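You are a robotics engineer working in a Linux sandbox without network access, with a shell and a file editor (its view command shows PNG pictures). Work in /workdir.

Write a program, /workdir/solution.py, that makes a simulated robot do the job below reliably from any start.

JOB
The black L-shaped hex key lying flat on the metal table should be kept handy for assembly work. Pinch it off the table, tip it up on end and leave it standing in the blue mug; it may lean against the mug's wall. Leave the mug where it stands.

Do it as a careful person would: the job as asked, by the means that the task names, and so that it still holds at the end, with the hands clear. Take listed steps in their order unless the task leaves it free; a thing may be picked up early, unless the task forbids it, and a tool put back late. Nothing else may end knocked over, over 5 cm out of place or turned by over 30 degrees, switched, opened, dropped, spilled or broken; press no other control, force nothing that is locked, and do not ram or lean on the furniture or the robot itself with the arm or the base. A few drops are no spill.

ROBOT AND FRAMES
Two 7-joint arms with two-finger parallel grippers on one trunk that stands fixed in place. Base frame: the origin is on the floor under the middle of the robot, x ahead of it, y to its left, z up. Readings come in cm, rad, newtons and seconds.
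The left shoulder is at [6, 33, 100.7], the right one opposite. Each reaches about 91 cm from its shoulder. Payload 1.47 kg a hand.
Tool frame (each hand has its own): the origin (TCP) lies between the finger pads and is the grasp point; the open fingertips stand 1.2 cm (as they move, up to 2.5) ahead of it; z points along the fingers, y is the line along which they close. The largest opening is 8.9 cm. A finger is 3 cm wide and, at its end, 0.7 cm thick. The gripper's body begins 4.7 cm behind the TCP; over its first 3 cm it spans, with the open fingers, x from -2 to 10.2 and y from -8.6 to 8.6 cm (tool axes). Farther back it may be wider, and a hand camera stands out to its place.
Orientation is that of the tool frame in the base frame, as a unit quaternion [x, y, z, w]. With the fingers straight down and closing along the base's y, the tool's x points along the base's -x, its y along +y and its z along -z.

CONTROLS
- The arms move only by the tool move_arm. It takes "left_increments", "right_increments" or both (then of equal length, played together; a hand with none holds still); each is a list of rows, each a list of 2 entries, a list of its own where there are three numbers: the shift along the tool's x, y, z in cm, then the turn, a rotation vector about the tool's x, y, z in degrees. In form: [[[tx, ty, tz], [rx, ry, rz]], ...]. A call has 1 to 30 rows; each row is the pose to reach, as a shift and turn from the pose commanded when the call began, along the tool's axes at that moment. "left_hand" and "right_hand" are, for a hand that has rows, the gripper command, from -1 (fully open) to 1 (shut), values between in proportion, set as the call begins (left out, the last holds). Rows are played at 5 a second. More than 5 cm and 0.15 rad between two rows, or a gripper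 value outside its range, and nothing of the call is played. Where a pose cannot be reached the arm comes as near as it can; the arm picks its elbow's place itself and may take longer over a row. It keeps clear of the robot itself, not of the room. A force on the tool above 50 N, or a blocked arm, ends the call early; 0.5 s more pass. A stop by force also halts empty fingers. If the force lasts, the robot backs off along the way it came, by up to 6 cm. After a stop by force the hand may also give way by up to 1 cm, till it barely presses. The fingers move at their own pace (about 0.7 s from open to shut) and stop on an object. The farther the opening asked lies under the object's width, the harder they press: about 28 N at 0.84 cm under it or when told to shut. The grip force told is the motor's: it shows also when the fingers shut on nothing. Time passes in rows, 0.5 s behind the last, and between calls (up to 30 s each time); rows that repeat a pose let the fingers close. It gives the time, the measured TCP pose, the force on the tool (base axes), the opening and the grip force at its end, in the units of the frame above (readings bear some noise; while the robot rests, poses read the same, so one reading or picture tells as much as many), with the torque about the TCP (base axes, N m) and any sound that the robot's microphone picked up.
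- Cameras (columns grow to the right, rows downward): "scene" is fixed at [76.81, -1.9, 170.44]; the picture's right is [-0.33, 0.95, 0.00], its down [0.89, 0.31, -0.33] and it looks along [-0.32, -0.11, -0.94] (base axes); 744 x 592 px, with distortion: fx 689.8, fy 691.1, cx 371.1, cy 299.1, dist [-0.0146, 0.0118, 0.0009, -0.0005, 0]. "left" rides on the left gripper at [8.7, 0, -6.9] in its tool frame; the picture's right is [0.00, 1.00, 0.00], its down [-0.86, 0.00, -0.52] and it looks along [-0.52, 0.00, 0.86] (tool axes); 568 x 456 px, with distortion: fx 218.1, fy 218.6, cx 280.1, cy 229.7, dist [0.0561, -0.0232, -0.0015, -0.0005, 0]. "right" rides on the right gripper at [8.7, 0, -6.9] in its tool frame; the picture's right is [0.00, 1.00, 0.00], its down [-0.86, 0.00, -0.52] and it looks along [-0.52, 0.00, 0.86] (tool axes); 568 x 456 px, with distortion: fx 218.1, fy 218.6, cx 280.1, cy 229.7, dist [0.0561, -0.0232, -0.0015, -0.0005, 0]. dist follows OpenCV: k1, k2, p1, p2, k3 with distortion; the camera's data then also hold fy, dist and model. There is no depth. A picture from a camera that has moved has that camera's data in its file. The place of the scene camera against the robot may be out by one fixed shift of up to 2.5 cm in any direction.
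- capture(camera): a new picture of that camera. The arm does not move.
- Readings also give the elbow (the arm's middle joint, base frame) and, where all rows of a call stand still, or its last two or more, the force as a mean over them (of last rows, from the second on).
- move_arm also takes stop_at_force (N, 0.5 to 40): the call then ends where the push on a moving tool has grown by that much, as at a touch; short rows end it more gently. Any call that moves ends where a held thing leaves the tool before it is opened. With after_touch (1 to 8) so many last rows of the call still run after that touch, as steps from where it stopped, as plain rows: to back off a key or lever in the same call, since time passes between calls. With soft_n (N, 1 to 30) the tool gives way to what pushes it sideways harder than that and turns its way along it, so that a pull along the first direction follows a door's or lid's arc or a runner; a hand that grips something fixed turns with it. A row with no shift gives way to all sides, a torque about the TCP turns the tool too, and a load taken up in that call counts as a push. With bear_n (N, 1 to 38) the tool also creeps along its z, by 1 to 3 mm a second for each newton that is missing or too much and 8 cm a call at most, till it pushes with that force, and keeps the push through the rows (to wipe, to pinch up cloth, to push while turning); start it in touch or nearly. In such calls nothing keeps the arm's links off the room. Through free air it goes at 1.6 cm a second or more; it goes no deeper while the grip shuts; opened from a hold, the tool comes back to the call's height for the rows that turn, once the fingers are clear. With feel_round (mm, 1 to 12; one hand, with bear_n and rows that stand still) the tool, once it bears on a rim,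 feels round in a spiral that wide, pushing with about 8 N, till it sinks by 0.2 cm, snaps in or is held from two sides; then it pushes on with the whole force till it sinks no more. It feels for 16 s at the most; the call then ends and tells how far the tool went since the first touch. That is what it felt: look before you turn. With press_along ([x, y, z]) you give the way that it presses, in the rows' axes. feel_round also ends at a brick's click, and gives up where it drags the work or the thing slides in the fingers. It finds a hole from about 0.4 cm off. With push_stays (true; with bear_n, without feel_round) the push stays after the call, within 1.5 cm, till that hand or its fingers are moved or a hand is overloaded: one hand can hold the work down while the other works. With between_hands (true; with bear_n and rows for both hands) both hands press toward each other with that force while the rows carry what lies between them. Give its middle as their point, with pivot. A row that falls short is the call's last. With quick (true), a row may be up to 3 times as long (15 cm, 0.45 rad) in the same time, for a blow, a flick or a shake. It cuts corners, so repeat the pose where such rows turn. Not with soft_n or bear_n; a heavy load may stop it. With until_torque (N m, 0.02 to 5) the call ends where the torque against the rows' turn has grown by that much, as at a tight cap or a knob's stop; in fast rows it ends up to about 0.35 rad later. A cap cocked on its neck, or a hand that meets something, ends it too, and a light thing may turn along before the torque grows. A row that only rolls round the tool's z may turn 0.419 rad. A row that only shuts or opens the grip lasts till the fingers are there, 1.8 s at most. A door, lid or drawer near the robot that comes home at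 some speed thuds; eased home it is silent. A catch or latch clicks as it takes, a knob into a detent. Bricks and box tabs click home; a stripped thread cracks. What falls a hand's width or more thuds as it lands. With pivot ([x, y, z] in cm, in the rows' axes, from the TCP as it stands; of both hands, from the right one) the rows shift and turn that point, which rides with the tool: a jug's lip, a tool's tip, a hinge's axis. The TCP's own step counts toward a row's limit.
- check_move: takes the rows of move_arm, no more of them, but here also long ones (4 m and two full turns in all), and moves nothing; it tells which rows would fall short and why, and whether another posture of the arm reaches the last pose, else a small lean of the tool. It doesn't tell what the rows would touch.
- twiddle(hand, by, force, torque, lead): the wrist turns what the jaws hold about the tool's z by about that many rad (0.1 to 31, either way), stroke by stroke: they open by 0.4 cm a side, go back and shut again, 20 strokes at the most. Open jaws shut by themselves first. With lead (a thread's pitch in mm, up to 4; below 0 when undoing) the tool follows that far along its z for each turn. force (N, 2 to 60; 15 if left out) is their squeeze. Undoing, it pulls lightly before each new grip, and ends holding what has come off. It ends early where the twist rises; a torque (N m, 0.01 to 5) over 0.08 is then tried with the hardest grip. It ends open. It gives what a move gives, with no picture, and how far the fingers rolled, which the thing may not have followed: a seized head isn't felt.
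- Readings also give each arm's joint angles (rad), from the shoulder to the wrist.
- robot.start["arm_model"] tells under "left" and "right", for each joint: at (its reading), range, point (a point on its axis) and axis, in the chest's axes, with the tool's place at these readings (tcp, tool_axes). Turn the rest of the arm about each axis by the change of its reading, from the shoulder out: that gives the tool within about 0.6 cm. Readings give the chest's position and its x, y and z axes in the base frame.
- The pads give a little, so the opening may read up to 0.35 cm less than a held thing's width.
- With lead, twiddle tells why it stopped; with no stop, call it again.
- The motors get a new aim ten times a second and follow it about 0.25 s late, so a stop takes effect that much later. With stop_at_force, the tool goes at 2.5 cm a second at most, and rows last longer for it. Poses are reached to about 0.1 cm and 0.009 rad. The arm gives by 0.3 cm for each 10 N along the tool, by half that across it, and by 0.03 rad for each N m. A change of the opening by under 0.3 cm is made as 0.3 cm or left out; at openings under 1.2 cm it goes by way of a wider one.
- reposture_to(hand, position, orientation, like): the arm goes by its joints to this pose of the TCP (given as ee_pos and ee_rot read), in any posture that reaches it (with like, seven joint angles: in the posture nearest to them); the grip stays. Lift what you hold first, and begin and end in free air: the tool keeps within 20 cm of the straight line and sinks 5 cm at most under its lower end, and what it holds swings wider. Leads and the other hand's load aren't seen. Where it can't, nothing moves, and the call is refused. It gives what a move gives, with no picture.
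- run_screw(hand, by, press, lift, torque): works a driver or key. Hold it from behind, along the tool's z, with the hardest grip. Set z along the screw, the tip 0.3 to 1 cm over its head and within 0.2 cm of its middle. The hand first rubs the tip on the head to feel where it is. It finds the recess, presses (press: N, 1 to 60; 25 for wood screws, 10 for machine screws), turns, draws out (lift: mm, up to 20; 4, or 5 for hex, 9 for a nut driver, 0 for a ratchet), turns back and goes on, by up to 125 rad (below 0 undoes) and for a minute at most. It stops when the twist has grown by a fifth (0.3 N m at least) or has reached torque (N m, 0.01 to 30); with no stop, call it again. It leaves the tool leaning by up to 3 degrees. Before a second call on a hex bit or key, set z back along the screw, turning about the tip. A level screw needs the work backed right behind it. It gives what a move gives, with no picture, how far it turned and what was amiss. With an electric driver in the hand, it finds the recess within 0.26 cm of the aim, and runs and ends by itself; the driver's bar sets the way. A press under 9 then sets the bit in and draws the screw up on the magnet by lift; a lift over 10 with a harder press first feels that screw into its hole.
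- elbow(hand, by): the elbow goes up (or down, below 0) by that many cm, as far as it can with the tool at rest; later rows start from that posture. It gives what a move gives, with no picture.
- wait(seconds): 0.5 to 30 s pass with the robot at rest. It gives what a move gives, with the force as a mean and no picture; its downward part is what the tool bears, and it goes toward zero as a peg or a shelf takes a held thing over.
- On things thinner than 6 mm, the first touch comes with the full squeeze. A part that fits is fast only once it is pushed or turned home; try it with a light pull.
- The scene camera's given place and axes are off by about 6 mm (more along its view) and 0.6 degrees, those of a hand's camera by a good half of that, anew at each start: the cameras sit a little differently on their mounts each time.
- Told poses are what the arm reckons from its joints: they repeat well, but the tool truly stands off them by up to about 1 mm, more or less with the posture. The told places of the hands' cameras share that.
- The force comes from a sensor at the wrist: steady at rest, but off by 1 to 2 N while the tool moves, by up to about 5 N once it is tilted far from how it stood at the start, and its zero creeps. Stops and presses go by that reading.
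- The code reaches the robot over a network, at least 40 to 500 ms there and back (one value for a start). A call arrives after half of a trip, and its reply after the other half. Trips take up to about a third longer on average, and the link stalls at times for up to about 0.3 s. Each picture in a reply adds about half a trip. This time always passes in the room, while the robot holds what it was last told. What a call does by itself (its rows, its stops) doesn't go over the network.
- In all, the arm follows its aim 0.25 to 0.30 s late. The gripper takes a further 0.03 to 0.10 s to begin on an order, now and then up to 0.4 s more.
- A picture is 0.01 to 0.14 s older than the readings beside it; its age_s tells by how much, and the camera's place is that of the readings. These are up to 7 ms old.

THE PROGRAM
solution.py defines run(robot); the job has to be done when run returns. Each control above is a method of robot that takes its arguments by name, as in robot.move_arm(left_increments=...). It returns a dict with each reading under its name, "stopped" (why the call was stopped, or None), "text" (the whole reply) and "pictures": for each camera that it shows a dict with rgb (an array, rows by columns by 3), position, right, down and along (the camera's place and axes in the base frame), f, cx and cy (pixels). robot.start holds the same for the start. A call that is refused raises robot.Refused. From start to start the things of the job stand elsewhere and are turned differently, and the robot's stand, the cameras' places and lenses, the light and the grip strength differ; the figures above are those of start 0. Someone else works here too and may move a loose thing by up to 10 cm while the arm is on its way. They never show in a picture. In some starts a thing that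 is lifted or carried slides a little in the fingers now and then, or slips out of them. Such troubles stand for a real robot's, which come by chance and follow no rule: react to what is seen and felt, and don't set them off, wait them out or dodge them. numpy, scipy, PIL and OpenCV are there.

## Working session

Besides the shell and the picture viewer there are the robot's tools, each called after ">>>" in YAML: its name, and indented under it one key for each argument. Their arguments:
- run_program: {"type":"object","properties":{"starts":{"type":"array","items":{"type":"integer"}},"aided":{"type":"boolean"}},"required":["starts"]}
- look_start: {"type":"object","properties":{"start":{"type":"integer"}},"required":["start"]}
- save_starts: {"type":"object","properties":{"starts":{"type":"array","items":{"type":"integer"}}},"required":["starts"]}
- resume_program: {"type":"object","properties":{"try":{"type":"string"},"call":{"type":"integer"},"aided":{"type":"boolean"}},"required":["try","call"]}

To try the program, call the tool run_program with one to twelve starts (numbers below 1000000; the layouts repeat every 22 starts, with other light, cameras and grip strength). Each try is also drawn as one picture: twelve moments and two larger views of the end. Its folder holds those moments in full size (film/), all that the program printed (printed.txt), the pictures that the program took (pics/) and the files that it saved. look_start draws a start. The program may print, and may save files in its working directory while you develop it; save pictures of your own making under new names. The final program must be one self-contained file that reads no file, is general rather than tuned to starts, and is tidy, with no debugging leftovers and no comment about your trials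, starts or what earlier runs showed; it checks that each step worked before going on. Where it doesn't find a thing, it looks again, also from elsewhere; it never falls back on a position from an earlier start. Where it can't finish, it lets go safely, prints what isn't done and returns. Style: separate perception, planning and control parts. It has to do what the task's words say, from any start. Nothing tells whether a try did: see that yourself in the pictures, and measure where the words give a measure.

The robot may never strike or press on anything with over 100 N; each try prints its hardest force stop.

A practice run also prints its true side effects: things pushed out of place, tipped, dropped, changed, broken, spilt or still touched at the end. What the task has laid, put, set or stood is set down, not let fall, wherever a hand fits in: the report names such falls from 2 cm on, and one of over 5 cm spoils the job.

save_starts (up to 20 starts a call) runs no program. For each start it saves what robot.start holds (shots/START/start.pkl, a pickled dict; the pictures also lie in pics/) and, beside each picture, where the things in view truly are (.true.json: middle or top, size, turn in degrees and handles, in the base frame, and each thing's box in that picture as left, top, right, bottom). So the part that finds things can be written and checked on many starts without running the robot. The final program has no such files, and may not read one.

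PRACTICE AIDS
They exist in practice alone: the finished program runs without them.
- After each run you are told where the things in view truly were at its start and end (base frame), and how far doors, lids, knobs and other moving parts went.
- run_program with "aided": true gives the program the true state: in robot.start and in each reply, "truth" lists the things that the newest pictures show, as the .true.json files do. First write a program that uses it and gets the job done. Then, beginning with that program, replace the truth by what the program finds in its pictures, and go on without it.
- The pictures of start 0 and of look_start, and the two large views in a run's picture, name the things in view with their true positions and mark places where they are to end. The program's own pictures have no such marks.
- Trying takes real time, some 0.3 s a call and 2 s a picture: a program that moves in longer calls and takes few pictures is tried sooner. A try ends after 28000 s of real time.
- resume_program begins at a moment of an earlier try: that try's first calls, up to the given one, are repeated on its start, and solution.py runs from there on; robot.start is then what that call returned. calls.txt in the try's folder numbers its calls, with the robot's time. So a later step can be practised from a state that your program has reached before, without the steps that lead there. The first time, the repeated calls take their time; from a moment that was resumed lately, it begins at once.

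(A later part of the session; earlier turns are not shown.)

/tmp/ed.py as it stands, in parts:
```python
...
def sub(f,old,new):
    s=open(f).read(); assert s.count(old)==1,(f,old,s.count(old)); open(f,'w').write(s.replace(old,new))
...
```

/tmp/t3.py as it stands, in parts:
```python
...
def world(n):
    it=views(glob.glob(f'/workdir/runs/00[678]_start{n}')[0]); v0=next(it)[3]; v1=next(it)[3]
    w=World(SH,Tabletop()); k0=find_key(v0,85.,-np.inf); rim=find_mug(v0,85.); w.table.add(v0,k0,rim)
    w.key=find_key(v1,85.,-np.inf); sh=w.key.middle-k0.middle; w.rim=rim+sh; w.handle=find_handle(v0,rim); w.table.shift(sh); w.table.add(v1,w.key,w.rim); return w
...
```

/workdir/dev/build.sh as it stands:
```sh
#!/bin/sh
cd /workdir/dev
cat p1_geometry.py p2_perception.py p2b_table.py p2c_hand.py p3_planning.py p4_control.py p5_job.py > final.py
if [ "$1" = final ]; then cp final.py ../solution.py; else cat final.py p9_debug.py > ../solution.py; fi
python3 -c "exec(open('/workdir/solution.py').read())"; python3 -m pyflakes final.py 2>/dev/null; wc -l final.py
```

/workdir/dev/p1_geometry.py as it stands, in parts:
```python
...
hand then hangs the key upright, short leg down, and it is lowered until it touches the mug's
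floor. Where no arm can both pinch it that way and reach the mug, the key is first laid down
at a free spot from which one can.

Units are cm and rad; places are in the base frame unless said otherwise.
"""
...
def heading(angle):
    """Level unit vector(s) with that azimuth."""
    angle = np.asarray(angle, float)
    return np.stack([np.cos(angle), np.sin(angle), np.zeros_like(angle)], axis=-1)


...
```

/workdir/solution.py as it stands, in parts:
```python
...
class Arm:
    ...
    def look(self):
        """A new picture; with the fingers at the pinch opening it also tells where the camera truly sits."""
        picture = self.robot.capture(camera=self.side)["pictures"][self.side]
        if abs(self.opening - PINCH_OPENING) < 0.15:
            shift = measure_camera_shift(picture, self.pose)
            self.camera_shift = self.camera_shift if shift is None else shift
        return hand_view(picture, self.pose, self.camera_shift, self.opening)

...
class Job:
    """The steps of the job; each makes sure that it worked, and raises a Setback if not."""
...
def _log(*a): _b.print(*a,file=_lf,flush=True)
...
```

```bash
cd /workdir/dev; cat p3_planning.py
```

```text
# ======================================================================================
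# Planning
# ======================================================================================

@dataclass
class World:
    """What is known at the moment."""
    shoulders: dict
    table: Tabletop
    table_height: float = TABLE_HEIGHT
    key: FlatKey = None
    rim: np.ndarray = None      # middle of the mug's rim
    handle: np.ndarray = None   # azimuths in which its handle may stand out

    def room(self, points):
        """How far around each point the table is bare and within an arm's reach."""
        nearest = np.min([length((points - shoulder)[..., :2]) for shoulder in self.shoulders.values()], axis=0)
        return np.minimum(self.table.room(points), TABLE_REACH - nearest)


# Balls (x, y, z, radius; tool frame) that enclose the hand, its camera and the wrist.
HAND_BALLS = np.array([
    [0, 0, 1.0, 2.3], [0, 0, -1.5, 2.9], [0, 4.2, -4.3, 2.2], [0, -4.2, -4.3, 2.2],
    [0, 2, -7.5, 3.6], [0, -2, -7.5, 3.6], [0, 0, -12, 5.3], [-4.4, 0, -11.3, 3.0],
    [9, 0, -8.4, 3.2], [0, 0, -17.5, 5.5], [0, 0, -24.7, 6.0]])
FOREARM_RADIUS = 6.0
HOVER = 14.0                # height of the fingertips over the table before they come down
LIFT = 3.5                  # height at which the key is carried, so that no harm comes of a slip


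def leaning_axes(camera_side, pitch):
    """Tool axes with the camera toward an azimuth and the fingers pitched that way from straight down."""
    level = heading(camera_side)
    x, z = np.cos(pitch) * level + np.sin(pitch) * UP, np.sin(pitch) * level - np.cos(pitch) * UP
    return np.stack([x, np.cross(z, x), z], axis=-1)


def lean_and_twist(axes):
    """Split tool axes into a swing from straight down (a level vector) and the camera's azimuth before it."""
    z = axes[:, 2]
    lean = unit(z * [1, 1, 0]) * np.arctan2(np.hypot(z[0], z[1]), -z[2])
    return lean, azimuth(turn(np.cross(UP, lean)) @ axes[:, 0])


def wrist_turn(shoulder, pose):
    """How far the camera's side is turned from pointing away from the shoulder."""
    return wrap(lean_and_twist(pose.axes)[1] - azimuth(pose.place - shoulder))


def swung_axes(lean, twist):
    return turn(np.cross(lean, UP)) @ leaning_axes(twist, 0.0)


def wrist_place(shoulder, pose):
    """Where the forearm ends when the arm is least stretched, for a pose or an array of poses."""
    z = pose.axes[..., 2]
    on_axis = pose.place - WRIST_BACK * z
    to_shoulder = shoulder - on_axis
    return on_axis + WRIST_OFFSET * unit(to_shoulder - (to_shoulder * z).sum(axis=-1, keepdims=True) * z)


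def slack(shoulder, pose):
    """How much of the arm's length is left over."""
    return ARM_LENGTH - length(wrist_place(shoulder, pose) - shoulder)


def within_reach(shoulder, pose, spare=1.5):
    """The pose, drawn toward the shoulder on the level if the arm would be too stretched."""
    for _ in range(60):
        too_far = slack(shoulder, pose) < spare
        if not too_far.any():
            break
        pose = pose.shifted(0.25 * too_far[..., None] * unit((shoulder - pose.place) * [1, 1, 0]))
    return pose


def hand_and_key_balls(held):
    if held is None:
        return HAND_BALLS
    return np.vstack([HAND_BALLS, np.insert(held.to_base(KEY_AXIS[::4]), 3, 0.8, axis=1)])


def clearances(world, side, pose, balls=HAND_BALLS):
    """Least gaps from hand and forearm to the mug, the other things and the table."""
    wrist = wrist_place(world.shoulders[side], pose)
    forearm = np.stack([wrist, wrist + 9.0 * unit(world.shoulders[side] - wrist)], axis=-2)
    hand = pose.place[..., None, :] + np.einsum("...ij,nj->...ni", pose.axes, balls[:, :3])
    middles, radii = np.concatenate([hand, forearm], axis=-2), np.append(balls[:, 3], [FOREARM_RADIUS] * 2)
    height = middles[..., 2] - world.table_height

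    def gap(level_distance, top):
        return (np.hypot(np.maximum(level_distance, 0), np.maximum(height - top, 0)) - radii).min(axis=-1)

    if world.rim is None:
        return (gap(0.0, CLUTTER_HEIGHT),) * 3
    from_axis = length((middles - world.rim)[..., :2])
    aside = np.interp(azimuth(middles - world.rim), ALL_ROUND, abs(wrap(ALL_ROUND[:, None] - world.handle)).min(axis=1))
    beyond = from_axis * np.cos(aside) - np.clip(from_axis * np.cos(aside), 0.0, MUG_HANDLE)
    to_mug = np.minimum(gap(from_axis - MUG_OUTER, MUG_HEIGHT),
                        gap(np.hypot(beyond, from_axis * np.sin(aside)), MUG_HEIGHT - 1.0))
    return to_mug, gap(world.table.distance_to_clutter(middles), CLUTTER_HEIGHT), gap(0.0, 0.0)


def shortfall(value, wanted, least=-np.inf):
    """Cost of a value below what is wanted: 1 at zero, and infinite below the least that will do."""
    return np.where(value < least, np.inf, (np.maximum(wanted - value, 0.0) / wanted) ** 2)


# ---- pinching the key off the table ----------------------------------------------------

@dataclass(frozen=True)
class Pinch:
    """A way to hold a lying key: the hand leans along one leg and has it in the pads' lower corners."""
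    side: str
    along: float        # where those corners touch the table, in the key's frame
    across: float
    facing: float       # of the camera's side, from the long arm toward the short leg
    pitch: float

    @property
    def at_tip(self):
        return self.along < KEY_LONG / 3

    def pose(self, key):
        axes = leaning_axes(key.yaw + key.hand * self.facing, self.pitch)
        return Pose(key.point(self.along, self.across) - KEY_RADIUS * UP - axes @ PAD_CORNER, axes)

    def key_in_hand(self, hand):
        """The key's frame in the tool frame while it is held like this."""
        key = FlatKey(np.zeros(3), 0.0, hand)
        tool, lying = self.pose(key), key.pose()
        return Pose(tool.to_tool(lying.place), tool.axes.T @ lying.axes)

    def cost(self, world, key):
        shoulder, pose = world.shoulders[self.side], self.pose(key)
        to_mug, to_clutter, _ = clearances(world, self.side, pose)
        turned = abs(wrap(key.yaw + key.hand * self.facing - azimuth(pose.place - shoulder)))
        # The fingertips need table under them, and a key that sticks out over its edge is not tipped up from there.
        on_table = key.corners()[..., 0].min(axis=0) if self.at_tip else key.point(self.along, self.across)[..., 0]
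        return (8 * shortfall(slack(shoulder, pose), 5.0, 1.0) + 8 * shortfall(to_mug, 4.0, 0.3)
                + 2 * shortfall(on_table - world.table.front, 2.0, -0.3)
                + 4 * shortfall(to_clutter, 3.0) + shortfall(np.pi - turned, 1.2, 0.3)
                + ((self.pitch - np.radians(33)) / np.radians(25)) ** 2 + (0.7 if self.across else 0.0))


@dataclass(frozen=True)
class Drag(Pinch):
    """The hand leans likewise, but sets its shut fingertips on top of the key and draws it over the table."""
    shift: np.ndarray = field(default=None, compare=False)
    at_tip = False


TIP_PINCHES = [Pinch(side, along, 0.0, 0.0, pitch) for side in SIDES for along in (1.1, 1.6, 2.1)
               for pitch in np.radians([25, 30, 35, 40, 45])]
CARRYING_PINCHES = (
    [Pinch(side, along, 0.0, facing, pitch) for side in SIDES for along, facing in ((5.3, 0.0), (6.3, np.pi))
     for pitch in np.radians([15, 25, 35, 45])]
    + [Pinch(side, KEY_LONG, 2.1, facing, pitch) for side in SIDES for facing in (np.pi / 2, -np.pi / 2)
       for pitch in np.radians([30, 40, 50])])
DRAGS = [Drag(side, along, across, (np.pi / 2 if across else 0.0) + facing, pitch) for side in SIDES
         for along, across in ((0.8, 0.0), (4.3, 0.0), (7.8, 0.0), (KEY_LONG, 2.4))
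         for facing in np.radians([-60, -30, 0, 30, 60, 120, 150, 180, 210, 240]) for pitch in np.radians([25, 40, 55])]


# ---- standing it in the mug ------------------------------------------------------------

@dataclass(frozen=True)
class Insertion:
    gate: Pose          # of the tool with the key's foot just above the rim
    seated: Pose        # with the foot on the mug's floor
    cost: float


def stance(held, top, foot):
    """Tool pose that stands the held key on the floor, leaning away from the hand.

    It is given about the middle of the rim, with x pointing from the hand to the far wall. `top` and
    `foot` tell how far beyond the mug's axis the two ends of the long arm are. Also returns the gaps
    that the fingers and the key's foot leave to the mug.
    """
    long_arm = held.axes[:, 0]
    toe_side = np.sign(held.axes[1, 1])
    beside = unit(np.array([0.0, 1.0, 0.0]) - long_arm * long_arm[1])
    in_tool = np.column_stack([long_arm, beside, np.cross(long_arm, beside)])

    heel = np.array([foot, -1.1 * toe_side, 0.0])
    tip = np.array([top, -0.25 * toe_side, np.sqrt(KEY_LONG ** 2 - (top - foot) ** 2)])
    down = unit(heel - tip)
    beside = unit(np.array([0.0, 1.0, 0.0]) - down * down[1])
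    axes = np.column_stack([down, beside, np.cross(down, beside)]) @ in_tool.T
    pose = Pose(heel - axes @ held.to_base(np.array([KEY_LONG, 0.0, 0.0])), axes)
    key = pose.to_base(held.to_base(KEY_AXIS))
    pose = pose.shifted((MUG_FLOOR - MUG_HEIGHT + KEY_RADIUS - key[:, 2].min()) * UP)

    fingers = pose.to_base(finger_edges(RELEASE_OPENING))
    inward, above = MUG_INNER - length(fingers[:, :2]), fingers[:, 2]
    finger_gap = np.where((inward > 0) & (above > 0), np.hypot(inward, above), np.maximum(inward, above)).min()
    return pose, finger_gap, MUG_INNER - KEY_RADIUS - length(key[-12:, :2]).max()


def plan_insertion(world, side, held, start=None):
    """The best way for this arm, coming from `start`, to stand the key in the mug; None if there is none."""
    shoulder, best = world.shoulders[side], None
    swings = np.radians([sign * angle for angle in (12, 20, 30, 45, 60, 80) for sign in (1, -1)])
    frames = Rotation.from_euler("z", azimuth(world.rim - shoulder) + swings).as_matrix()
    heel = held.to_base(np.array([KEY_LONG, 0.0, 0.0]))
    swing_cost = (abs(swings) - 0.6) ** 2
    if start is not None:
        swing_cost += 0.4 * abs(wrap(swings + np.pi) - wrist_turn(shoulder, start))
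    for top in (1.8, 2.2, 2.6):
        for foot in (-0.6, 0.0, 0.6, 1.2):
            local, finger_gap, foot_gap = stance(held, top, foot)
            seated = Pose(world.rim + frames @ local.place, frames @ local.axes)
            cost = (6 * shortfall(finger_gap, 0.8, -0.1) + 6 * shortfall(foot_gap, 1.0, 0.3)
                    + 6 * shortfall(top - foot, 1.7) + ((top - foot - 2.0) / 2.0) ** 2 + swing_cost
                    + 8 * shortfall(slack(shoulder, seated), 4.0, 0.5)
                    + 2 * shortfall(clearances(world, side, seated, HAND_BALLS[2:])[1], 3.0))
            for uprighting in np.radians([0, 8, 16]):       # brings the wrist nearer at the gate
                axes = turn([0.0, -uprighting, 0.0]) @ local.axes
                place = local.to_base(heel) - axes @ heel + (MUG_HEIGHT - MUG_FLOOR + 1.6) * UP
                gate = Pose(world.rim + frames @ place, frames @ axes)
                total = cost + 8 * shortfall(slack(shoulder, gate), 3.0, 0.5) + 2 * uprighting
                i = total.argmin()
                if total[i] < (best.cost if best else np.inf):
                    best = Insertion(gate[i], seated[i], total[i])
    return best


def plan_tipping_up(world, side, start, held, gate):
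    """A pose that hangs the key low over roomy table beside the mug, the hand turned as it will be at the gate."""
    shoulder = world.shoulders[side]
    feet = Grid(2.0).points(world.table_height + LIFT).reshape(-1, 3)
    axes = turn(np.outer(azimuth(feet - shoulder) - azimuth(world.rim - shoulder), UP)) @ gate.axes
    poses = Pose(feet - axes @ held.to_base(np.array([KEY_LONG, 0.0, 0.0])), axes)
    to_mug, to_clutter, _ = clearances(world, side, poses, hand_and_key_balls(held))
    cost = (10 * shortfall(world.room(feet), 11.0) + 10 * shortfall(to_mug, 8.0, 3.0)
            + 6 * shortfall(to_clutter, 5.0) + 8 * shortfall(slack(shoulder, poses), 5.0, 1.5)
            + 0.1 * length(poses.place - gate.place) + 0.04 * length(poses.place - start.place))
    return poses[cost.argmin()]


# ---- the order of steps ----------------------------------------------------------------

class Planner:
    """Chooses the pinch, and where to lay the key down first if that leads to a better one."""
    LAYING_DOWN = 5.0       # cost of each time

    def __init__(self, world, shunned=()):
        self.world, self.hand = world, world.key.hand
        self.carrying = [pinch for pinch in CARRYING_PINCHES if pinch not in shunned]
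        self.drags = [drag for drag in DRAGS if drag not in shunned]
        self.finishing = {}
        for pinch in TIP_PINCHES:
            insertion = pinch not in shunned and plan_insertion(world, pinch.side, pinch.key_in_hand(self.hand))
            if insertion:
                self.finishing[pinch] = insertion.cost + 1.5 * (2.1 - pinch.along) ** 2

        # Candidate spots, and what it costs from each to get the job done.
        places = Grid(2.5).points(world.table_height + KEY_RADIUS).reshape(-1, 3)
        places = places[world.room(places) > 3.0]
        yaws = np.radians(np.arange(-180, 180, 15))
        self.spots = FlatKey(np.repeat(places, len(yaws), axis=0), np.tile(yaws, len(places)), self.hand)
        corners = self.spots.corners()
        self.spot_cost = (10 * shortfall(world.room(corners).min(axis=0), 8.0, 2.5)
                          + 10 * shortfall(length((corners - world.rim)[..., :2]).min(axis=0), 18.0, 10.0))
        self.holding = {pinch: pinch.cost(world, self.spots) for pinch in self.carrying}
        direct = np.full(len(self.spot_cost), np.inf)
        for pinch, cost in self.finishing.items():
            direct = np.minimum(direct, cost + pinch.cost(world, self.spots))
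        self.to_go = direct
        for cost in self.holding.values():
            onward = np.min(cost + self.spot_cost + direct, initial=np.inf)
            self.to_go = np.minimum(self.to_go, cost + self.LAYING_DOWN + onward)

    def best_spot(self, pinch, start):
        """Where to lay down a key that is held so, and the cost from there on; no spot if none will do."""
        holding = self.holding[pinch] if pinch in self.holding else pinch.cost(self.world, self.spots)
        cost = holding + self.spot_cost + self.to_go + 0.02 * length(self.spots.middle - start)
        if not np.isfinite(cost).any():
            return None, np.inf
        i = cost.argmin()
        return FlatKey(self.spots.middle[i], self.spots.yaw[i], self.hand), cost[i]

    def best_pinch(self, favourite=None):
        """The pinch to take next (None if there is none); it stays with a favourite that is about as good."""
        key = self.world.key
        onward = {pinch: self.LAYING_DOWN + self.best_spot(pinch, key.middle)[1] for pinch in self.carrying}
        costs = {pinch: cost + pinch.cost(self.world, key) - (1.5 if pinch == favourite else 0.0)
                 for pinch, cost in {**onward, **self.finishing}.items()}
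        pinch = min(costs, key=costs.get, default=None)
        return pinch if pinch and np.isfinite(costs[pinch]) else None

    def best_drag(self, favourite=None):
        """How to draw the key to where a pinch fits it (None if there is no way), likewise."""
        world, key = self.world, self.world.key
        shifts = np.vstack([distance * heading(ALL_ROUND[::4]) for distance in (3.0, 6.0, 9.0)])
        way = np.linspace(0.0, 1.0, 7)[:, None, None] * shifts
        from_mug = length((key.pose().to_base(KEY_AXIS) + way[..., None, :] - world.rim)[..., :2]).min(axis=-1)
        on_the_way, there = replace(key, middle=key.middle + way), replace(key, middle=key.middle + shifts)
        onward = (np.min([pinch.cost(world, there) for pinch in CARRYING_PINCHES], axis=0) + 0.1 * length(shifts)
                  + 10 * shortfall(world.room(there.corners()).min(axis=0), 5.0))
        onward[(from_mug < np.minimum(from_mug[0] - 0.1, MUG_OUTER + 1.5)).any(axis=0)] = np.inf
        costs = np.array([onward + drag.cost(world, on_the_way).max(axis=0) - (1.5 if drag == favourite else 0.0)
                          for drag in self.drags])
        i, j = np.unravel_index(costs.argmin(), costs.shape)
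        return replace(self.drags[i], shift=shifts[j]) if np.isfinite(costs[i, j]) else None

    def next_step(self, favourite=None):
        """A pinch if one fits; but a key among other things is first drawn out, lest the fingers catch them too."""
        if self.world.table.among_things(self.world.key):
            return self.best_drag(favourite) or self.best_pinch(favourite)
        return self.best_pinch(favourite) or self.best_drag(favourite)


# ---- paths -----------------------------------------------------------------------------

def eased(count):
    """Shares of the way after each of so many rows, starting and ending gently."""
    share = np.arange(1, count + 1) / count
    return share - 0.6 * np.sin(2 * np.pi * share) / (2 * np.pi)


def straight_path(start, goal, step):
    """Poses from start to goal along a line, about `step` apart."""
    shift, rotation = goal.place - start.place, Rotation.from_matrix(goal.axes @ start.axes.T).as_rotvec()
    count = int(max(length(shift) / step, length(rotation) / min(0.08, 0.04 * step))) + 1
    return [Pose(start.place + share * shift, turn(share * rotation) @ start.axes)
            for share in np.arange(1, count + 1) / count]


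def sweeping_path(shoulder, start, goal):
    """An array of poses from start to goal that turn the wrist the way which keeps its last joint in range."""
    ends = [np.hstack([pose.place, lean_and_twist(pose.axes)[0],
                       azimuth(pose.place - shoulder) + wrist_turn(shoulder, pose)]) for pose in (start, goal)]
    change = ends[1] - ends[0]
    count = int(max(length(change[:3]) / 2.2, (length(change[3:6]) + abs(change[6])) / 0.085)) + 1
    rows = ends[0] + eased(count)[:, None] * change
    return Pose(rows[:, :3], swung_axes(rows[:, 3:6], rows[:, 6]))


def clearing_lift(world, side, path, balls, wanted, spare):
    """How far to lift each pose of a path, in gentle ramps, for it to keep the clearances wanted."""
    lifts, rows = np.arange(0.0, 28.0, 0.5), np.arange(len(path.place))
    lifted = within_reach(world.shoulders[side], path.shifted(lifts[:, None, None] * UP), spare)
    too_close = (np.stack(clearances(world, side, lifted, balls), axis=-1) < wanted).any(axis=-1)
    ramp = 1.2 * (np.hypot(rows[:, None] - rows, 2.0) - 2.0)
    return (lifts[np.minimum(too_close.sum(axis=0), len(lifts) - 1)] - ramp).max(axis=1)


def bent_paths(path):
    """The path itself and others that bulge from it to all sides."""
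    count = len(path.place)
    bulge = count * np.sin(np.pi * eased(count))[:, None]
    return [path] + [path.shifted(size * bulge * side) for size in (0.12, 0.26)
                     for side in heading(np.radians([0, 90, 180, 270]))]


def route(world, side, start, goal, held=None, low=False):
    """Poses from start to goal, each lifted as far as it takes to clear the things.

    A low route keeps the key close over roomy table, and goes round things rather than over them.
    Any other stays over the mug's height, wherever the mug may be.
    """
    shoulder, balls = world.shoulders[side], hand_and_key_balls(held)
    spare = min(1.5, slack(shoulder, start), slack(shoulder, goal)) - 0.01
    direct, wanted = sweeping_path(shoulder, start, goal), np.array([0.0, 2.0, MUG_HEIGHT + 1.0])
    if low:
        at_ends = np.minimum(*(clearances(world, side, pose, balls) for pose in (start, goal)))
        wanted = np.clip(at_ends - 0.3, [1.0, 0.0, 1.5], [3.0, 2.0, 2.0])

    def lifted(path):
        lift = clearing_lift(world, side, path, balls, wanted, spare)
        return within_reach(shoulder, path.shifted(lift[:, None] * UP), spare), lift

    def risk(path, lift):
        key = path.place + path.axes @ held.to_base(KEY_AXIS).mean(axis=0)
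        return np.mean(lift / 6.0 + 3 * shortfall(world.room(key), 12.0) + 0.02 * length(path.place - direct.place))

    path, lift = min(map(lifted, bent_paths(direct)), key=lambda way: risk(*way)) if low else lifted(direct)
    rise = straight_path(start, path[0], 2.0)[:-1] if lift[0] > 0 else []
    sink = straight_path(path[-1], goal, 1.5) if lift[-1] > 0 else []
    return rise + [path[row] for row in range(len(lift))] + sink


def hover_pose(shoulder, pose, back=0.0):
    """High over a pinch, and drawn back from it so far that the fingers leave the view free."""
    return within_reach(shoulder, pose.shifted(HOVER * UP - back * unit(pose.axes[:, 0] * [1, 1, 0])))


def rest_pose(shoulder):
    """Beside the table and out of the scene camera's way."""
    outward = np.sign(shoulder[1])
    return Pose(shoulder + 40.0 * heading(0.6 * outward) + 15.0 * UP, leaning_axes(-0.3 * outward, 0.0))


def search_poses(world, side):
    """Poses from which a hand's camera overlooks its half of the table."""
    shoulder = world.shoulders[side]
    return [Pose((shoulder + 58.0 * heading(angle)) * [1, 1, 0] + (world.table_height + 24.0) * UP,
                 leaning_axes(angle, 0.75)) for angle in (0.0, -0.45 * np.sign(shoulder[1]))]


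def poses_over_mug(world, side, start):
    """Poses from which a hand's camera looks into the mug from three sides, the nearest to `start` first."""
    shoulder = world.shoulders[side]
    outward = azimuth(world.rim - shoulder)
    sense = np.copysign(1.0, wrist_turn(shoulder, start))
    lean = np.interp(length((world.rim - shoulder)[:2]), [65.0, 87.0], [0.25, 0.6]) * heading(outward)
    return [within_reach(shoulder, Pose(world.rim - 15.0 * axes[:, 2], axes))
            for axes in (swung_axes(lean, outward + sense * twist) for twist in (2.6, 1.2, -1.0))]
```

```bash
cd /workdir/dev; cat p4_control.py p5_job.py
```

```text
# ======================================================================================
# Control
# ======================================================================================

class Setback(Exception):
    """A step did not work; the job goes on from a fresh look at the table."""
    weight = 1


class Missing(Setback):
    """No camera has found a thing, from any side."""
    weight = 10


class Blocked(Setback):
    """An arm did not get where it was sent."""


class Arm:
    """Moves one arm and its fingers, keeps its latest readings and takes its camera's pictures."""
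    ROWS_PER_CALL = 20

    def __init__(self, robot, side):
        self.robot, self.side, self.readings = robot, side, robot.start
        model = robot.start["arm_model"][side]
        chest = np.array(robot.start["chest axes"], float).T
        self.shoulder = np.array(robot.start["chest position"], float) + chest @ model["point"][0]
        self._first_sense = np.sign(model["axis"][0][2])
        self._last_sense = -np.sign(np.dot(model["axis"][6], model["tool_axes"][2]))
        self.camera_shift = np.zeros(3)
        self.held = None        # the key's frame in the tool frame while the fingers are shut on it

    @property
    def pose(self):
        return Pose(np.array(self.readings[self.side + "_ee_pos"], float),
                    Rotation.from_quat(self.readings[self.side + "_ee_rot"]).as_matrix())

    @property
    def opening(self):
        return self.readings[self.side + "_grip_width"]

    def is_at(self, pose, distance, angle):
        now = self.pose
        return (length(now.place - pose.place) < distance
                and Rotation.from_matrix(now.axes.T @ pose.axes).magnitude() < angle)

    def look(self):
        """A new picture; with the fingers at the pinch opening it also tells where the camera truly sits."""
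        picture = self.robot.capture(camera=self.side)["pictures"][self.side]
        if abs(self.opening - PINCH_OPENING) < 0.15:
            shift = measure_camera_shift(picture, self.pose)
            self.camera_shift = self.camera_shift if shift is None else shift
        return hand_view(picture, self.pose, self.camera_shift, self.opening)

    def _play(self, poses, **options):
        """One call of the robot. Returns whether it ran to its last row."""
        start = self.pose
        rows = [[start.to_tool(pose.place).tolist(),
                 Rotation.from_matrix(start.axes.T @ pose.axes).as_rotvec(degrees=True).tolist()] for pose in poses]
        self.readings = self.robot.move_arm(**{self.side + "_increments": rows}, **options)
        if self.held is not None and not 0.35 < self.opening < 1.0:
            self.held = None
            raise Setback("the key is not in the fingers")
        return not self.readings["stopped"] and self.is_at(poses[-1], 0.9, 0.04)

    def follow(self, poses):
        """Follow a path through free air."""
        for part in np.array_split(np.arange(len(poses)), -(-len(poses) // self.ROWS_PER_CALL)):
            if not self._play([poses[i] for i in part]):
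                raise Blocked(f"the {self.side} arm did not get through")

    def move_straight(self, goal, step=1.5):
        self.follow(straight_path(self.pose, goal, step))

    def feel_toward(self, goal, force, step):
        """Go straight toward a pose until the tool meets that force. Returns whether it did."""
        poses = straight_path(self.pose, goal, step)
        for first in range(0, len(poses), self.ROWS_PER_CALL):
            if not self._play(poses[first:first + self.ROWS_PER_CALL], stop_at_force=force):
                if not self.readings["stopped"]:
                    raise Blocked(f"the {self.side} arm fell short")
                return True
        return False

    def slide(self, shift, force):
        """Go along a surface, bearing down on it with that force."""
        if not self._play(straight_path(self.pose, self.pose.shifted(shift), 0.5),
                          bear_n=force, press_along=(-UP @ self.pose.axes).tolist()):
            raise Blocked(f"the {self.side} arm did not get through")

    def set_opening(self, opening, held=None):
        """Open or shut the fingers; `held` tells how the key is going to sit in them."""
        self.held = held
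        self._play([self.pose] * 4, **{self.side + "_hand": 1.0 - 2.0 * opening / FULL_OPENING})

    def take_posture(self, pose):
        """Go to a pose by the joints, in an elbow-up posture with room in every joint. Returns whether it did."""
        outward, twist = azimuth(pose.place - self.shoulder), wrist_turn(self.shoulder, pose)
        like = [self._first_sense * outward, 0.4, 0.0, 1.5, 0.0, 0.9, self._last_sense * twist]
        try:
            self.readings = self.robot.reposture_to(
                hand=self.side, position=pose.place.tolist(),
                orientation=Rotation.from_matrix(pose.axes).as_quat().tolist(), like=[float(angle) for angle in like])
        except self.robot.Refused:
            return False
        return self.is_at(pose, 1.5, 0.1)


class Job:
    """The steps of the job; each makes sure that it worked, and raises a Setback if not."""

    def __init__(self, robot):
        self.robot = robot
        self.arms = {side: Arm(robot, side) for side in SIDES}
        self.world = World({side: arm.shoulder for side, arm in self.arms.items()}, Tabletop())
        self.scene_shift = np.zeros(3)      # of the scene camera, learnt from the hands' cameras
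        self.pinch = None                   # the one in use
        self.failed = []                    # pinches that ended in a setback, once for each time

    def planner(self):
        return Planner(self.world, {pinch for pinch in self.failed if self.failed.count(pinch) >= 3})

    # ---- getting about ---------------------------------------------------------------

    def travel(self, arm, goal, low=False):
        arm.follow(route(self.world, arm.side, arm.pose, goal, arm.held, low))

    def stow(self, arm):
        """Take an empty hand out of the way: along a planned path while it is low, and then by the joints."""
        rest = rest_pose(arm.shoulder)
        if arm.is_at(rest, 1.5, 0.1):
            return
        too_low = self.world.table_height + CLUTTER_HEIGHT + 9.0 - arm.pose.place[2]
        if too_low > 0:
            try:
                self.travel(arm, rest)
            except Blocked:
                arm.feel_toward(within_reach(arm.shoulder, arm.pose.shifted(too_low * UP)), 10.0, 0.5)
        if not arm.take_posture(rest):
            self.travel(arm, rest)

    @staticmethod
    def lower(arm, pose, margin, force):
        """Lower the hand till it touches something; the last stretch goes gently. Returns its height over `pose`."""
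        if not arm.feel_toward(pose.shifted(margin * UP), 4.0, 0.5):
            for _ in range(3):          # an early stop may be noise, so it has to come again
                touched = arm.feel_toward(pose.shifted(-1.0 * UP), force, 0.12)
                if not touched or arm.pose.place[2] - pose.place[2] < 0.7 * margin:
                    break
        return arm.pose.place[2] - pose.place[2]

    # ---- looking ---------------------------------------------------------------------

    def scene_view(self):
        return View(self.robot.capture(camera="scene")["pictures"]["scene"], self.scene_shift)

    def viewpoints(self, scene):
        """Views of the table, one after the other: the scene camera's, then those of each hand."""
        yield scene
        yield self.scene_view()
        for arm in self.arms.values():
            self.stow(self.arms[SIDES[arm.side == "left"]])
            for pose in search_poses(self.world, arm.side):
                self.travel(arm, pose)
                yield arm.look()
            if self.world.rim is not None and np.sign(self.world.rim[1]) == np.sign(arm.shoulder[1]):
                for pose in poses_over_mug(self.world, arm.side, arm.pose):
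                    self.travel(arm, pose)
                    yield arm.look()

    def survey(self):
        """Find the mug and the key and map the table. Returns whether the key already stands in the mug."""
        world, key, rim, handle = self.world, None, None, None
        for arm in self.arms.values():
            self.stow(arm)
            arm.set_opening(PINCH_OPENING)
        scene = self.scene_view()
        for view in self.viewpoints(scene):
            key = key or find_key(view, world.table_height, world.table.front)
            seen = find_mug(view, world.table_height)
            if seen is not None:
                rim, handle = seen, find_handle(view, seen)
            if key is None and seen is not None and key_stands_in_mug(view, seen):
                return True
            if key is not None and rim is not None:
                world.key, world.rim, world.handle = key, rim, handle
                if not world.table.among_things(key):
                    world.table = Tabletop()
                    for each in {scene, view}:
                        world.table.add(each, key, rim)
                return False
        raise Missing("the mug is not to be seen" if rim is None else "the key is not to be seen")

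    def update_mug(self, view):
        """Take the mug's place from this view if it shows the mug near where it was. Returns whether it did."""
        rim = find_mug(view, self.world.table_height)
        if rim is None or length(rim - self.world.rim) > 15.0:
            return False
        if length(rim - self.world.rim) > 2.5:
            self.world.handle = find_handle(view, rim)
        self.world.rim = rim
        return True

    def check_mug(self, view):
        """Like update_mug, with a look from the scene camera if this view does not show the mug."""
        return self.update_mug(view) or self.update_mug(self.scene_view())

    def update_key(self, view):
        """Take the key's place from a hand's view; if it has not moved, that also corrects the scene camera."""
        world = self.world
        key = find_key(view, world.table_height, world.table.front) or track_key(view, world.key, world.table.front)
        if key is None:
            raise Setback("the key is no longer where it was seen")
        shift = (key.middle - world.key.middle) * [1, 1, 0]
        if not self.scene_shift.any() and length(shift) < 4.0 and abs(wrap(key.yaw - world.key.yaw)) < 0.04:
            self.scene_shift, world.rim = shift, world.rim + shift
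            world.table.shift(shift)
        world.key = key

    # ---- the steps -------------------------------------------------------------------

    def approach(self):
        """Choose a pinch and bring that hand over the key, again until the view from there bears the choice out."""
        self.pinch = None
        for _ in range(5):
            former, self.pinch = self.pinch, self.planner().next_step(self.pinch)
            if self.pinch is None:
                raise Setback("neither hand can get at the key and take it to the mug")
            arm = self.arms[self.pinch.side]
            goal = hover_pose(arm.shoulder, self.pinch.pose(self.world.key), back=7.0)
            if former is not None and arm.is_at(goal, 5.0, 0.3):
                return arm
            self.stow(self.arms[SIDES[arm.side == "left"]])
            self.travel(arm, goal)
            view = arm.look()
            self.update_key(view)
            self.check_mug(view)
            if not self.world.table.among_things(self.world.key):
                self.world.table.add(view, self.world.key, self.world.rim)
        raise Setback("the key does not stay in one place")

    def line_up(self, arm):
        """Bring the fingertips just over the key, as the hand's camera sees it. Returns the pose for the pinch."""
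        world, pinch = self.world, self.pinch
        self.travel(arm, hover_pose(arm.shoulder, pinch.pose(world.key)))
        if arm.feel_toward(pinch.pose(world.key).shifted(2.5 * UP), 4.0, 0.5):
            raise Setback("something is in the way of the hand")
        key = track_key(arm.look(), world.key, world.table.front)
        if key is None:
            raise Setback("the key is not under the fingers")
        world.key = key
        arm.move_straight(pinch.pose(key).shifted(2.0 * UP), 0.5)
        return pinch.pose(key)

    def drag_key(self, arm):
        """Draw the key over the table with the fingertips, to where it can be pinched."""
        pose = self.line_up(arm).shifted(1.6 * KEY_RADIUS * UP)
        arm.set_opening(0.0)
        if abs(self.lower(arm, pose, 0.7, 2.0)) > 0.4:
            raise Setback("the fingers did not meet the key where it was expected")
        arm.slide(self.pinch.shift, 4.0)
        arm.move_straight(arm.pose.shifted(2.0 * UP), 0.5)
        arm.set_opening(PINCH_OPENING)
        arm.move_straight(hover_pose(arm.shoulder, pose.shifted(self.pinch.shift)))
        self.world.key = replace(self.world.key, middle=self.world.key.middle + self.pinch.shift)

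    def pinch_key(self, arm):
        """Set the fingertips on the table astride the key, shut them and lift it."""
        height = self.lower(arm, self.line_up(arm), 0.7, 2.0)
        if abs(height) > 0.45:
            self.world.table_height += height
            raise Setback("the fingers did not meet the table where it was expected")
        arm.set_opening(0.0, held=self.pinch.key_in_hand(self.world.key.hand))
        arm.move_straight(arm.pose.shifted(LIFT * UP), 0.6)

    def lay_down(self, arm):
        """Lay the key on the table where it is easiest to go on from."""
        world = self.world
        for _ in range(3):
            self.update_mug(self.scene_view())
            spot = self.planner().best_spot(self.pinch, arm.pose.place)[0] or world.key
            pose = self.pinch.pose(spot)
            self.travel(arm, pose.shifted(LIFT * UP), low=True)
            if self.lower(arm, pose, 0.7, 2.5) > 0.6:
                arm.feel_toward(pose, 8.0, 0.25)        # presses a key flat that has swung in the fingers
            if -0.6 < arm.pose.place[2] - pose.place[2] < 2.0:
                arm.set_opening(PINCH_OPENING)
                arm.move_straight(hover_pose(arm.shoulder, pose))
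                world.key = spot
                return
            world.table.avoid(spot.middle)
        raise Setback("there is no free spot for the key")

    def insertion(self, arm):
        insertion = plan_insertion(self.world, arm.side, arm.held, arm.pose)
        if insertion is None:
            raise Setback("this hand cannot reach the mug with the key held so")
        return insertion

    def tip_up(self, arm):
        """Turn the key up on end, low over the table."""
        view = arm.look()
        held = measure_held_key(view, arm.pose, arm.held)
        if held is None:
            raise Setback("the key does not sit in the fingers as it should")
        arm.held = held
        self.check_mug(view)
        self.travel(arm, plan_tipping_up(self.world, arm.side, arm.pose, held, self.insertion(arm).gate), low=True)
        arm.held = measure_held_key(arm.look(), arm.pose, held) or held

    def bring_to_mug(self, arm):
        """Hang the key just over the mug's opening, as the hand's camera sees them both."""
        for _ in range(4):
            self.travel(arm, within_reach(arm.shoulder, self.insertion(arm).gate.shifted(UP), 0.5))
            view = arm.look()
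            arm.held = measure_held_key(view, arm.pose, arm.held) or arm.held
            if self.update_mug(view):
                insertion = self.insertion(arm)
                if arm.is_at(insertion.gate, 6.0, 0.35):
                    arm.move_straight(insertion.gate, 0.8)
                    return insertion
            else:
                self.travel(arm, poses_over_mug(self.world, arm.side, arm.pose)[0])
                if not self.check_mug(arm.look()):
                    raise Setback("the mug is no longer where it was seen")
        raise Setback("the key could not be lined up with the mug")

    def stand_in_mug(self, arm):
        """Lower the key onto the mug's floor, let go, draw back and see that it stands there."""
        for _ in range(3):
            insertion = self.bring_to_mug(arm)
            if self.lower(arm, insertion.seated, 2.2, 1.5) < 2.2:
                break
            arm.move_straight(insertion.gate, 0.8)
        else:
            raise Setback("the key does not go down into the mug")
        arm.set_opening(RELEASE_OPENING)
        arm.move_straight(arm.pose.shifted(3.5 * UP), 0.4)
        for pose in poses_over_mug(self.world, arm.side, arm.pose):
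            self.travel(arm, pose)
            view = arm.look()
            if self.update_mug(view) and key_stands_in_mug(view, self.world.rim):
                return
        raise Setback("the key is not to be seen in the mug")

    def attempt(self):
        """One go at the whole job, from whatever state the last one left."""
        for arm in self.arms.values():
            if arm.held is not None:
                self.lay_down(arm)
        if self.survey():
            return
        for _ in range(5):
            arm = self.approach()
            if isinstance(self.pinch, Drag):
                self.drag_key(arm)
                continue
            self.pinch_key(arm)
            if self.pinch.at_tip:
                self.tip_up(arm)
                self.stand_in_mug(arm)
                return
            self.lay_down(arm)
        raise Setback("the key does not get within reach of the mug")

    def let_go(self, arm):
        """Lay a key that is still held on a free spot or, failing that, on whatever is under the hand."""
        try:
            self.lay_down(arm)
        except (Setback, self.robot.Refused):
            if arm.held is not None:
                arm.feel_toward(arm.pose.shifted((self.world.table_height - arm.pose.place[2]) * UP), 4.0, 0.3)
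                arm.set_opening(PINCH_OPENING)

    def clear_hands(self):
        for arm in self.arms.values():
            try:
                if arm.held is not None:
                    self.let_go(arm)
                self.stow(arm)
            except (Setback, self.robot.Refused) as trouble:
                print(f"The {arm.side} hand could not be cleared away: {trouble}.")


def run(robot):
    job, patience = Job(robot), PATIENCE
    while patience > 0:
        try:
            job.attempt()
            print("The hex key stands in the mug.")
            break
        except (Setback, robot.Refused) as trouble:
            print(f"Setback: {trouble}.")
            job.failed.append(job.pinch)
            patience -= getattr(trouble, "weight", 1)
    else:
        print("Not done: the hex key is not seen to stand in the mug.")
    job.clear_hands()
```

```bash
cd /workdir/dev; cat p9_debug.py; cat brief.sh losses.sh; cat /tmp/ed.py; awk 'length > 120 {print FILENAME": "FNR": "length}' p[1-5]*.py; ls ../runs
```

```text
# ---------------- development logging ----------------
import pickle as _pk, functools as _ft
_run=run
import builtins as _b
_lf=open('log.txt','w')
def _log(*a): _b.print(*a,file=_lf,flush=True)
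def print(*a): _log(*a); _b.print(*a)
def _fmt(v): return np.array2string(np.asarray(v,float),precision=1,suppress_small=True,separator=',')
class _Proxy:
    def __init__(s,r): s.r=r; s.start=r.start; s.Refused=r.Refused; s.log=[]; s.last=r.start; s.truth=r.start.get('truth')
    def __getattr__(s,n):
        def f(**k):
            o=getattr(s.r,n)(**k)
            if o.get('truth'): s.truth=o['truth']
            if 'time' in o: s.last=o
            side=k.get('hand') or k.get('camera') or ('left' if 'left_increments' in k else 'right')
            t=''
            for x in o.get('truth') or []:
                if 'hex' in x['name']: t+=' KEY %s y%s t%s z%s'%(x['centre'],x['yaw'],x['tilt'],x['foot_top_z'])
                if x['name']=='mug' and 'top' in x: t+=' MUG %s'%x['top'][:2]
            if n=='capture':
                s.log.append(dict(cam=side,pic=o['pictures'][side],last={a:b for a,b in s.last.items() if a!='pictures'},truth=o.get('truth')))
                _log('      pic',len(s.log)-1,side,t)
            else:
                _log('      %.0f %s %s n%d f%s -> %s w%.2f F%s q%s %s%s'%(o['time'],n[:4],side[0],len(k.get(side+'_increments',[])),k.get('stop_at_force',''),_fmt(o[side+'_ee_pos']),o[side+'_grip_width'],_fmt(o[side+'_wrist_force']),_fmt(o[side+'_joint angles']),(o['stopped'] or '')[:90],t)+(' SOUND '+o['text'][o['text'].find('sound'):][:80] if 'sound' in o['text'] else ''))
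            return o
        return f
def _show(o):
    if isinstance(o,FlatKey): return 'key(%s,%.0f,%d)'%(_fmt(o.middle),np.degrees(o.yaw),o.hand)
    if isinstance(o,Pose): return 'pose(%s x%s y%s)'%(np.round(o.place,2),np.round(o.axes[:,0],2),np.round(o.axes[:,1],2))
    if isinstance(o,Pinch): return '%s(%.1f,%.1f,f%.0f,p%.0f)'%(o.side,o.along,o.across,np.degrees(o.facing),np.degrees(o.pitch))+(_fmt(o.shift) if isinstance(o,Drag) else '')
    if isinstance(o,Insertion): return 'ins(%s %s z%s c%.1f)'%(_fmt(o.gate.place),_fmt(o.seated.place),np.round(o.seated.axes[:,2],2),o.cost)
    if isinstance(o,tuple): return ' '.join(_show(x) for x in o)
    if isinstance(o,(np.ndarray,float,np.floating)): return str(np.round(o,2))
    return str(o) if isinstance(o,(bool,np.bool_,type(None))) else ''
def _wrap(f,name,before=False):
    @_ft.wraps(f)
    def g(*a,**k):
        if before: _log(' >',name)
        o=f(*a,**k)
        if not before: _log('   ',name,_show(o))
        return o
    return g
for _n in 'spot_key measure_key measure_mug track_key measure_camera_shift measure_held_key key_stands_in_mug'.split(): globals()[_n]=_wrap(globals()[_n],_n)
for _n in 'survey approach drag_key pinch_key tip_up lay_down bring_to_mug stand_in_mug clear_hands'.split(): setattr(Job,_n,_wrap(getattr(Job,_n),_n,True))
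Planner.best_pinch=_wrap(Planner.best_pinch,'best_pinch'); Planner.best_drag=_wrap(Planner.best_drag,'best_drag'); Job.lower=staticmethod(_wrap(Job.lower,'lower'))
def run(robot):
    P=_Proxy(robot)
    try: _run(P)
    finally: _pk.dump(P.log,open('log.pkl','wb'))
#!/bin/sh
sed -E 's/ F\[[^]]*\]//; s/ q\[[^]]*\]//; s/stopped in row [0-9]+ \([a-z]+ hand\): the force on the tool changed by as much as was asked; the c?o?/TOUCH/; s/ +/ /g' "$1"/log.txt | grep -v '^ spot_' | cut -c1-230
#!/bin/sh
for d in "$@"; do echo "== $d"; /workdir/dev/brief.sh $d | sed 's/stopped in row \([0-9]*\) .*the held thing left the tool;[^K]*/LOST@\1 /; s/ MUG .*//; s/ f -> / /' | grep -v 'measure_\|pic\|track_key\|key_stands' | awk '/best_pinch/{p=$2} / > /{s=$2} {a[NR]=$0} /LOST/{print p, s; print "  " a[NR-1]; print "  " $0; n=NR} n&&/ KEY /&&NR>n{print "     then", substr($0,index($0,"KEY")); n=0}'; done
import os; os.chdir('/workdir/dev')
def sub(f,old,new):
    s=open(f).read(); assert s.count(old)==1,(f,old,s.count(old)); open(f,'w').write(s.replace(old,new))
def between(f,a,b,new):
    s=open(f).read(); i=s.index(a); j=s.index(b,i) if b else len(s); open(f,'w').write(s[:i]+new+s[j:])
003_start0
004_start0
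005_start0
005_start2
005_start21
005_start22
005_start6
005_start7
006_start0
006_start1
006_start2
006_start3
007_start10
007_start11
007_start4
007_start5
007_start6
007_start7
007_start8
007_start9
008_start12
008_start13
008_start14
008_start15
008_start16
008_start17
008_start18
008_start19
008_start20
008_start21
009_start1
009_start11
009_start13
009_start15
009_start20
009_start4
009_start8
009_start9
010_start18
010_start2
011_start11
011_start12
011_start13
011_start15
011_start20
011_start4
011_start8
011_start9
```

```bash
cd /workdir/dev; python3 - <<'E'
exec(open('/tmp/ed.py').read())
sub('p1_geometry.py','''floor. Where no arm can both pinch it that way and reach the mug, the key is first laid down
at a free spot from which one can.
''','''floor. Where no arm can both pinch it that way and reach the mug, the key is first laid down
at a free spot from which one can; where no pinch fits at all, it is first drawn over the table
with the fingertips. After a step that did not work, the job goes on from a fresh look.
''')
E
./build.sh; cat >> ../solution.py <<'E'

_tip=Job.tip_up; _n=[0]
def _t(self,arm):
    _tip(self,arm)
    a=np.random.default_rng(int(abs(self.world.rim[1])*100)).uniform(0,6.28)
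    self.world.rim=self.world.rim+9.5*heading(a); _log('   HOOK rim shifted',a)
Job.tip_up=_t
E
```

```text
1426 final.py
```

>>> run_program:
  starts: [0,3,5,16]
  aided: true

```text
start 0: the program ran to its end; ended at 75 s after 34 calls; force stops 0; side effects: none; picture: runs/012_start0/film.png
truly, at the start (base frame, cm): large hex key middle [71.3, 0.8, 85.3], turned -32.0 degrees; mug top [61.6, -28.6, 85.7], turned 76.0 degrees; mug middle [62.0, -26.9, 89.7], turned 76.0 degrees
truly, at the end (base frame, cm): large hex key middle [62.9, -28.5, 90.1], turned -141.0 degrees; mug top [61.6, -28.6, 85.7], turned 76.0 degrees; mug middle [62.0, -26.9, 89.7], turned 76.0 degrees
truly, parts that move: control cabinet door turns from 0 (shut) to 115 (open) degrees: 0 at the start, 0 to 0 on the way, 0 at the end; browning dial turns from 0 (shut) to 240 (open) degrees: 0 at the start, 0 to 0 on the way, 0 at the end; waffle iron lid turns from 0 (shut) to 100 (open) degrees: -0 at the start, -0 to -0 on the way, -0 at the end
The hex key stands in the mug.

start 3: the program ran to its end; ended at 139 s after 54 calls; force stops 0; side effects: none; picture: runs/012_start3/film.png
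truly, at the start (base frame, cm): large hex key middle [67.7, -14.6, 85.3], turned 77.0 degrees; mug top [68.4, -50.1, 85.7], turned 24.0 degrees; mug middle [70.0, -49.4, 89.7], turned 24.0 degrees; front pull cord middle [83.7, -42.6, 86.1]
truly, at the end (base frame, cm): large hex key middle [69.0, -50.9, 90.4], turned 158.0 degrees; mug top [68.4, -50.1, 85.7], turned 24.0 degrees; mug middle [70.0, -49.4, 89.7], turned 24.0 degrees
truly, parts that move: waffle iron lid turns from 0 (shut) to 100 (open) degrees: -0 at the start, -0 to -0 on the way, -0 at the end; browning dial turns from 0 (shut) to 240 (open) degrees: 0 at the start, 0 to 0 on the way, 0 at the end
Setback: the key is not under the fingers.
The hex key stands in the mug.

start 5: the program ran to its end; ended at 151 s after 60 calls; force stops 0; side effects: none; picture: runs/012_start5/film.png
truly, at the start (base frame, cm): large hex key middle [62.8, 15.3, 85.3], turned -138.0 degrees; mug top [60.9, -42.9, 85.7], turned 93.0 degrees; mug middle [60.8, -41.1, 89.7], turned 93.0 degrees
truly, at the end (base frame, cm): large hex key middle [61.0, -42.9, 90.4], turned 153.0 degrees; mug top [60.9, -42.9, 85.7], turned 93.0 degrees; mug middle [60.8, -41.1, 89.7], turned 93.0 degrees
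truly, parts that move: cabinet latch turns from 0 (shut) to 90 (open) degrees: -0 at the start, -0 to -0 on the way, -0 at the end; control cabinet door turns from 0 (shut) to 115 (open) degrees: 0 at the start, 0 to 0 on the way, 0 at the end; waffle iron lid turns from 0 (shut) to 100 (open) degrees: -0 at the start, -0 to -0 on the way, -0 at the end; browning dial turns from 0 (shut) to 240 (open) degrees: 0 at the start, 0 to 0 on the way, 0 at the end
The hex key stands in the mug.

start 16: the program ran to its end; ended at 152 s after 67 calls; force stops 0; side effects: none; picture: runs/012_start16/film.png
truly, at the start (base frame, cm): large hex key middle [78.9, -8.7, 85.3], turned -136.0 degrees; mug top [76.9, -28.8, 85.7], turned 149.0 degrees
truly, at the end (base frame, cm): large hex key middle [77.9, -28.3, 90.4], turned -115.0 degrees; mug top [76.9, -28.8, 85.7], turned 149.0 degrees
truly, parts that move: control cabinet door turns from 0 (shut) to 115 (open) degrees: 0 at the start, 0 to 0 on the way, 0 at the end; browning dial turns from 0 (shut) to 240 (open) degrees: 0 at the start, 0 to 0 on the way, 0 at the end; waffle iron lid turns from 0 (shut) to 100 (open) degrees: -0 at the start, -0 to -0 on the way, -0 at the end
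Setback: the key is not under the fingers.
The hex key stands in the mug.
```

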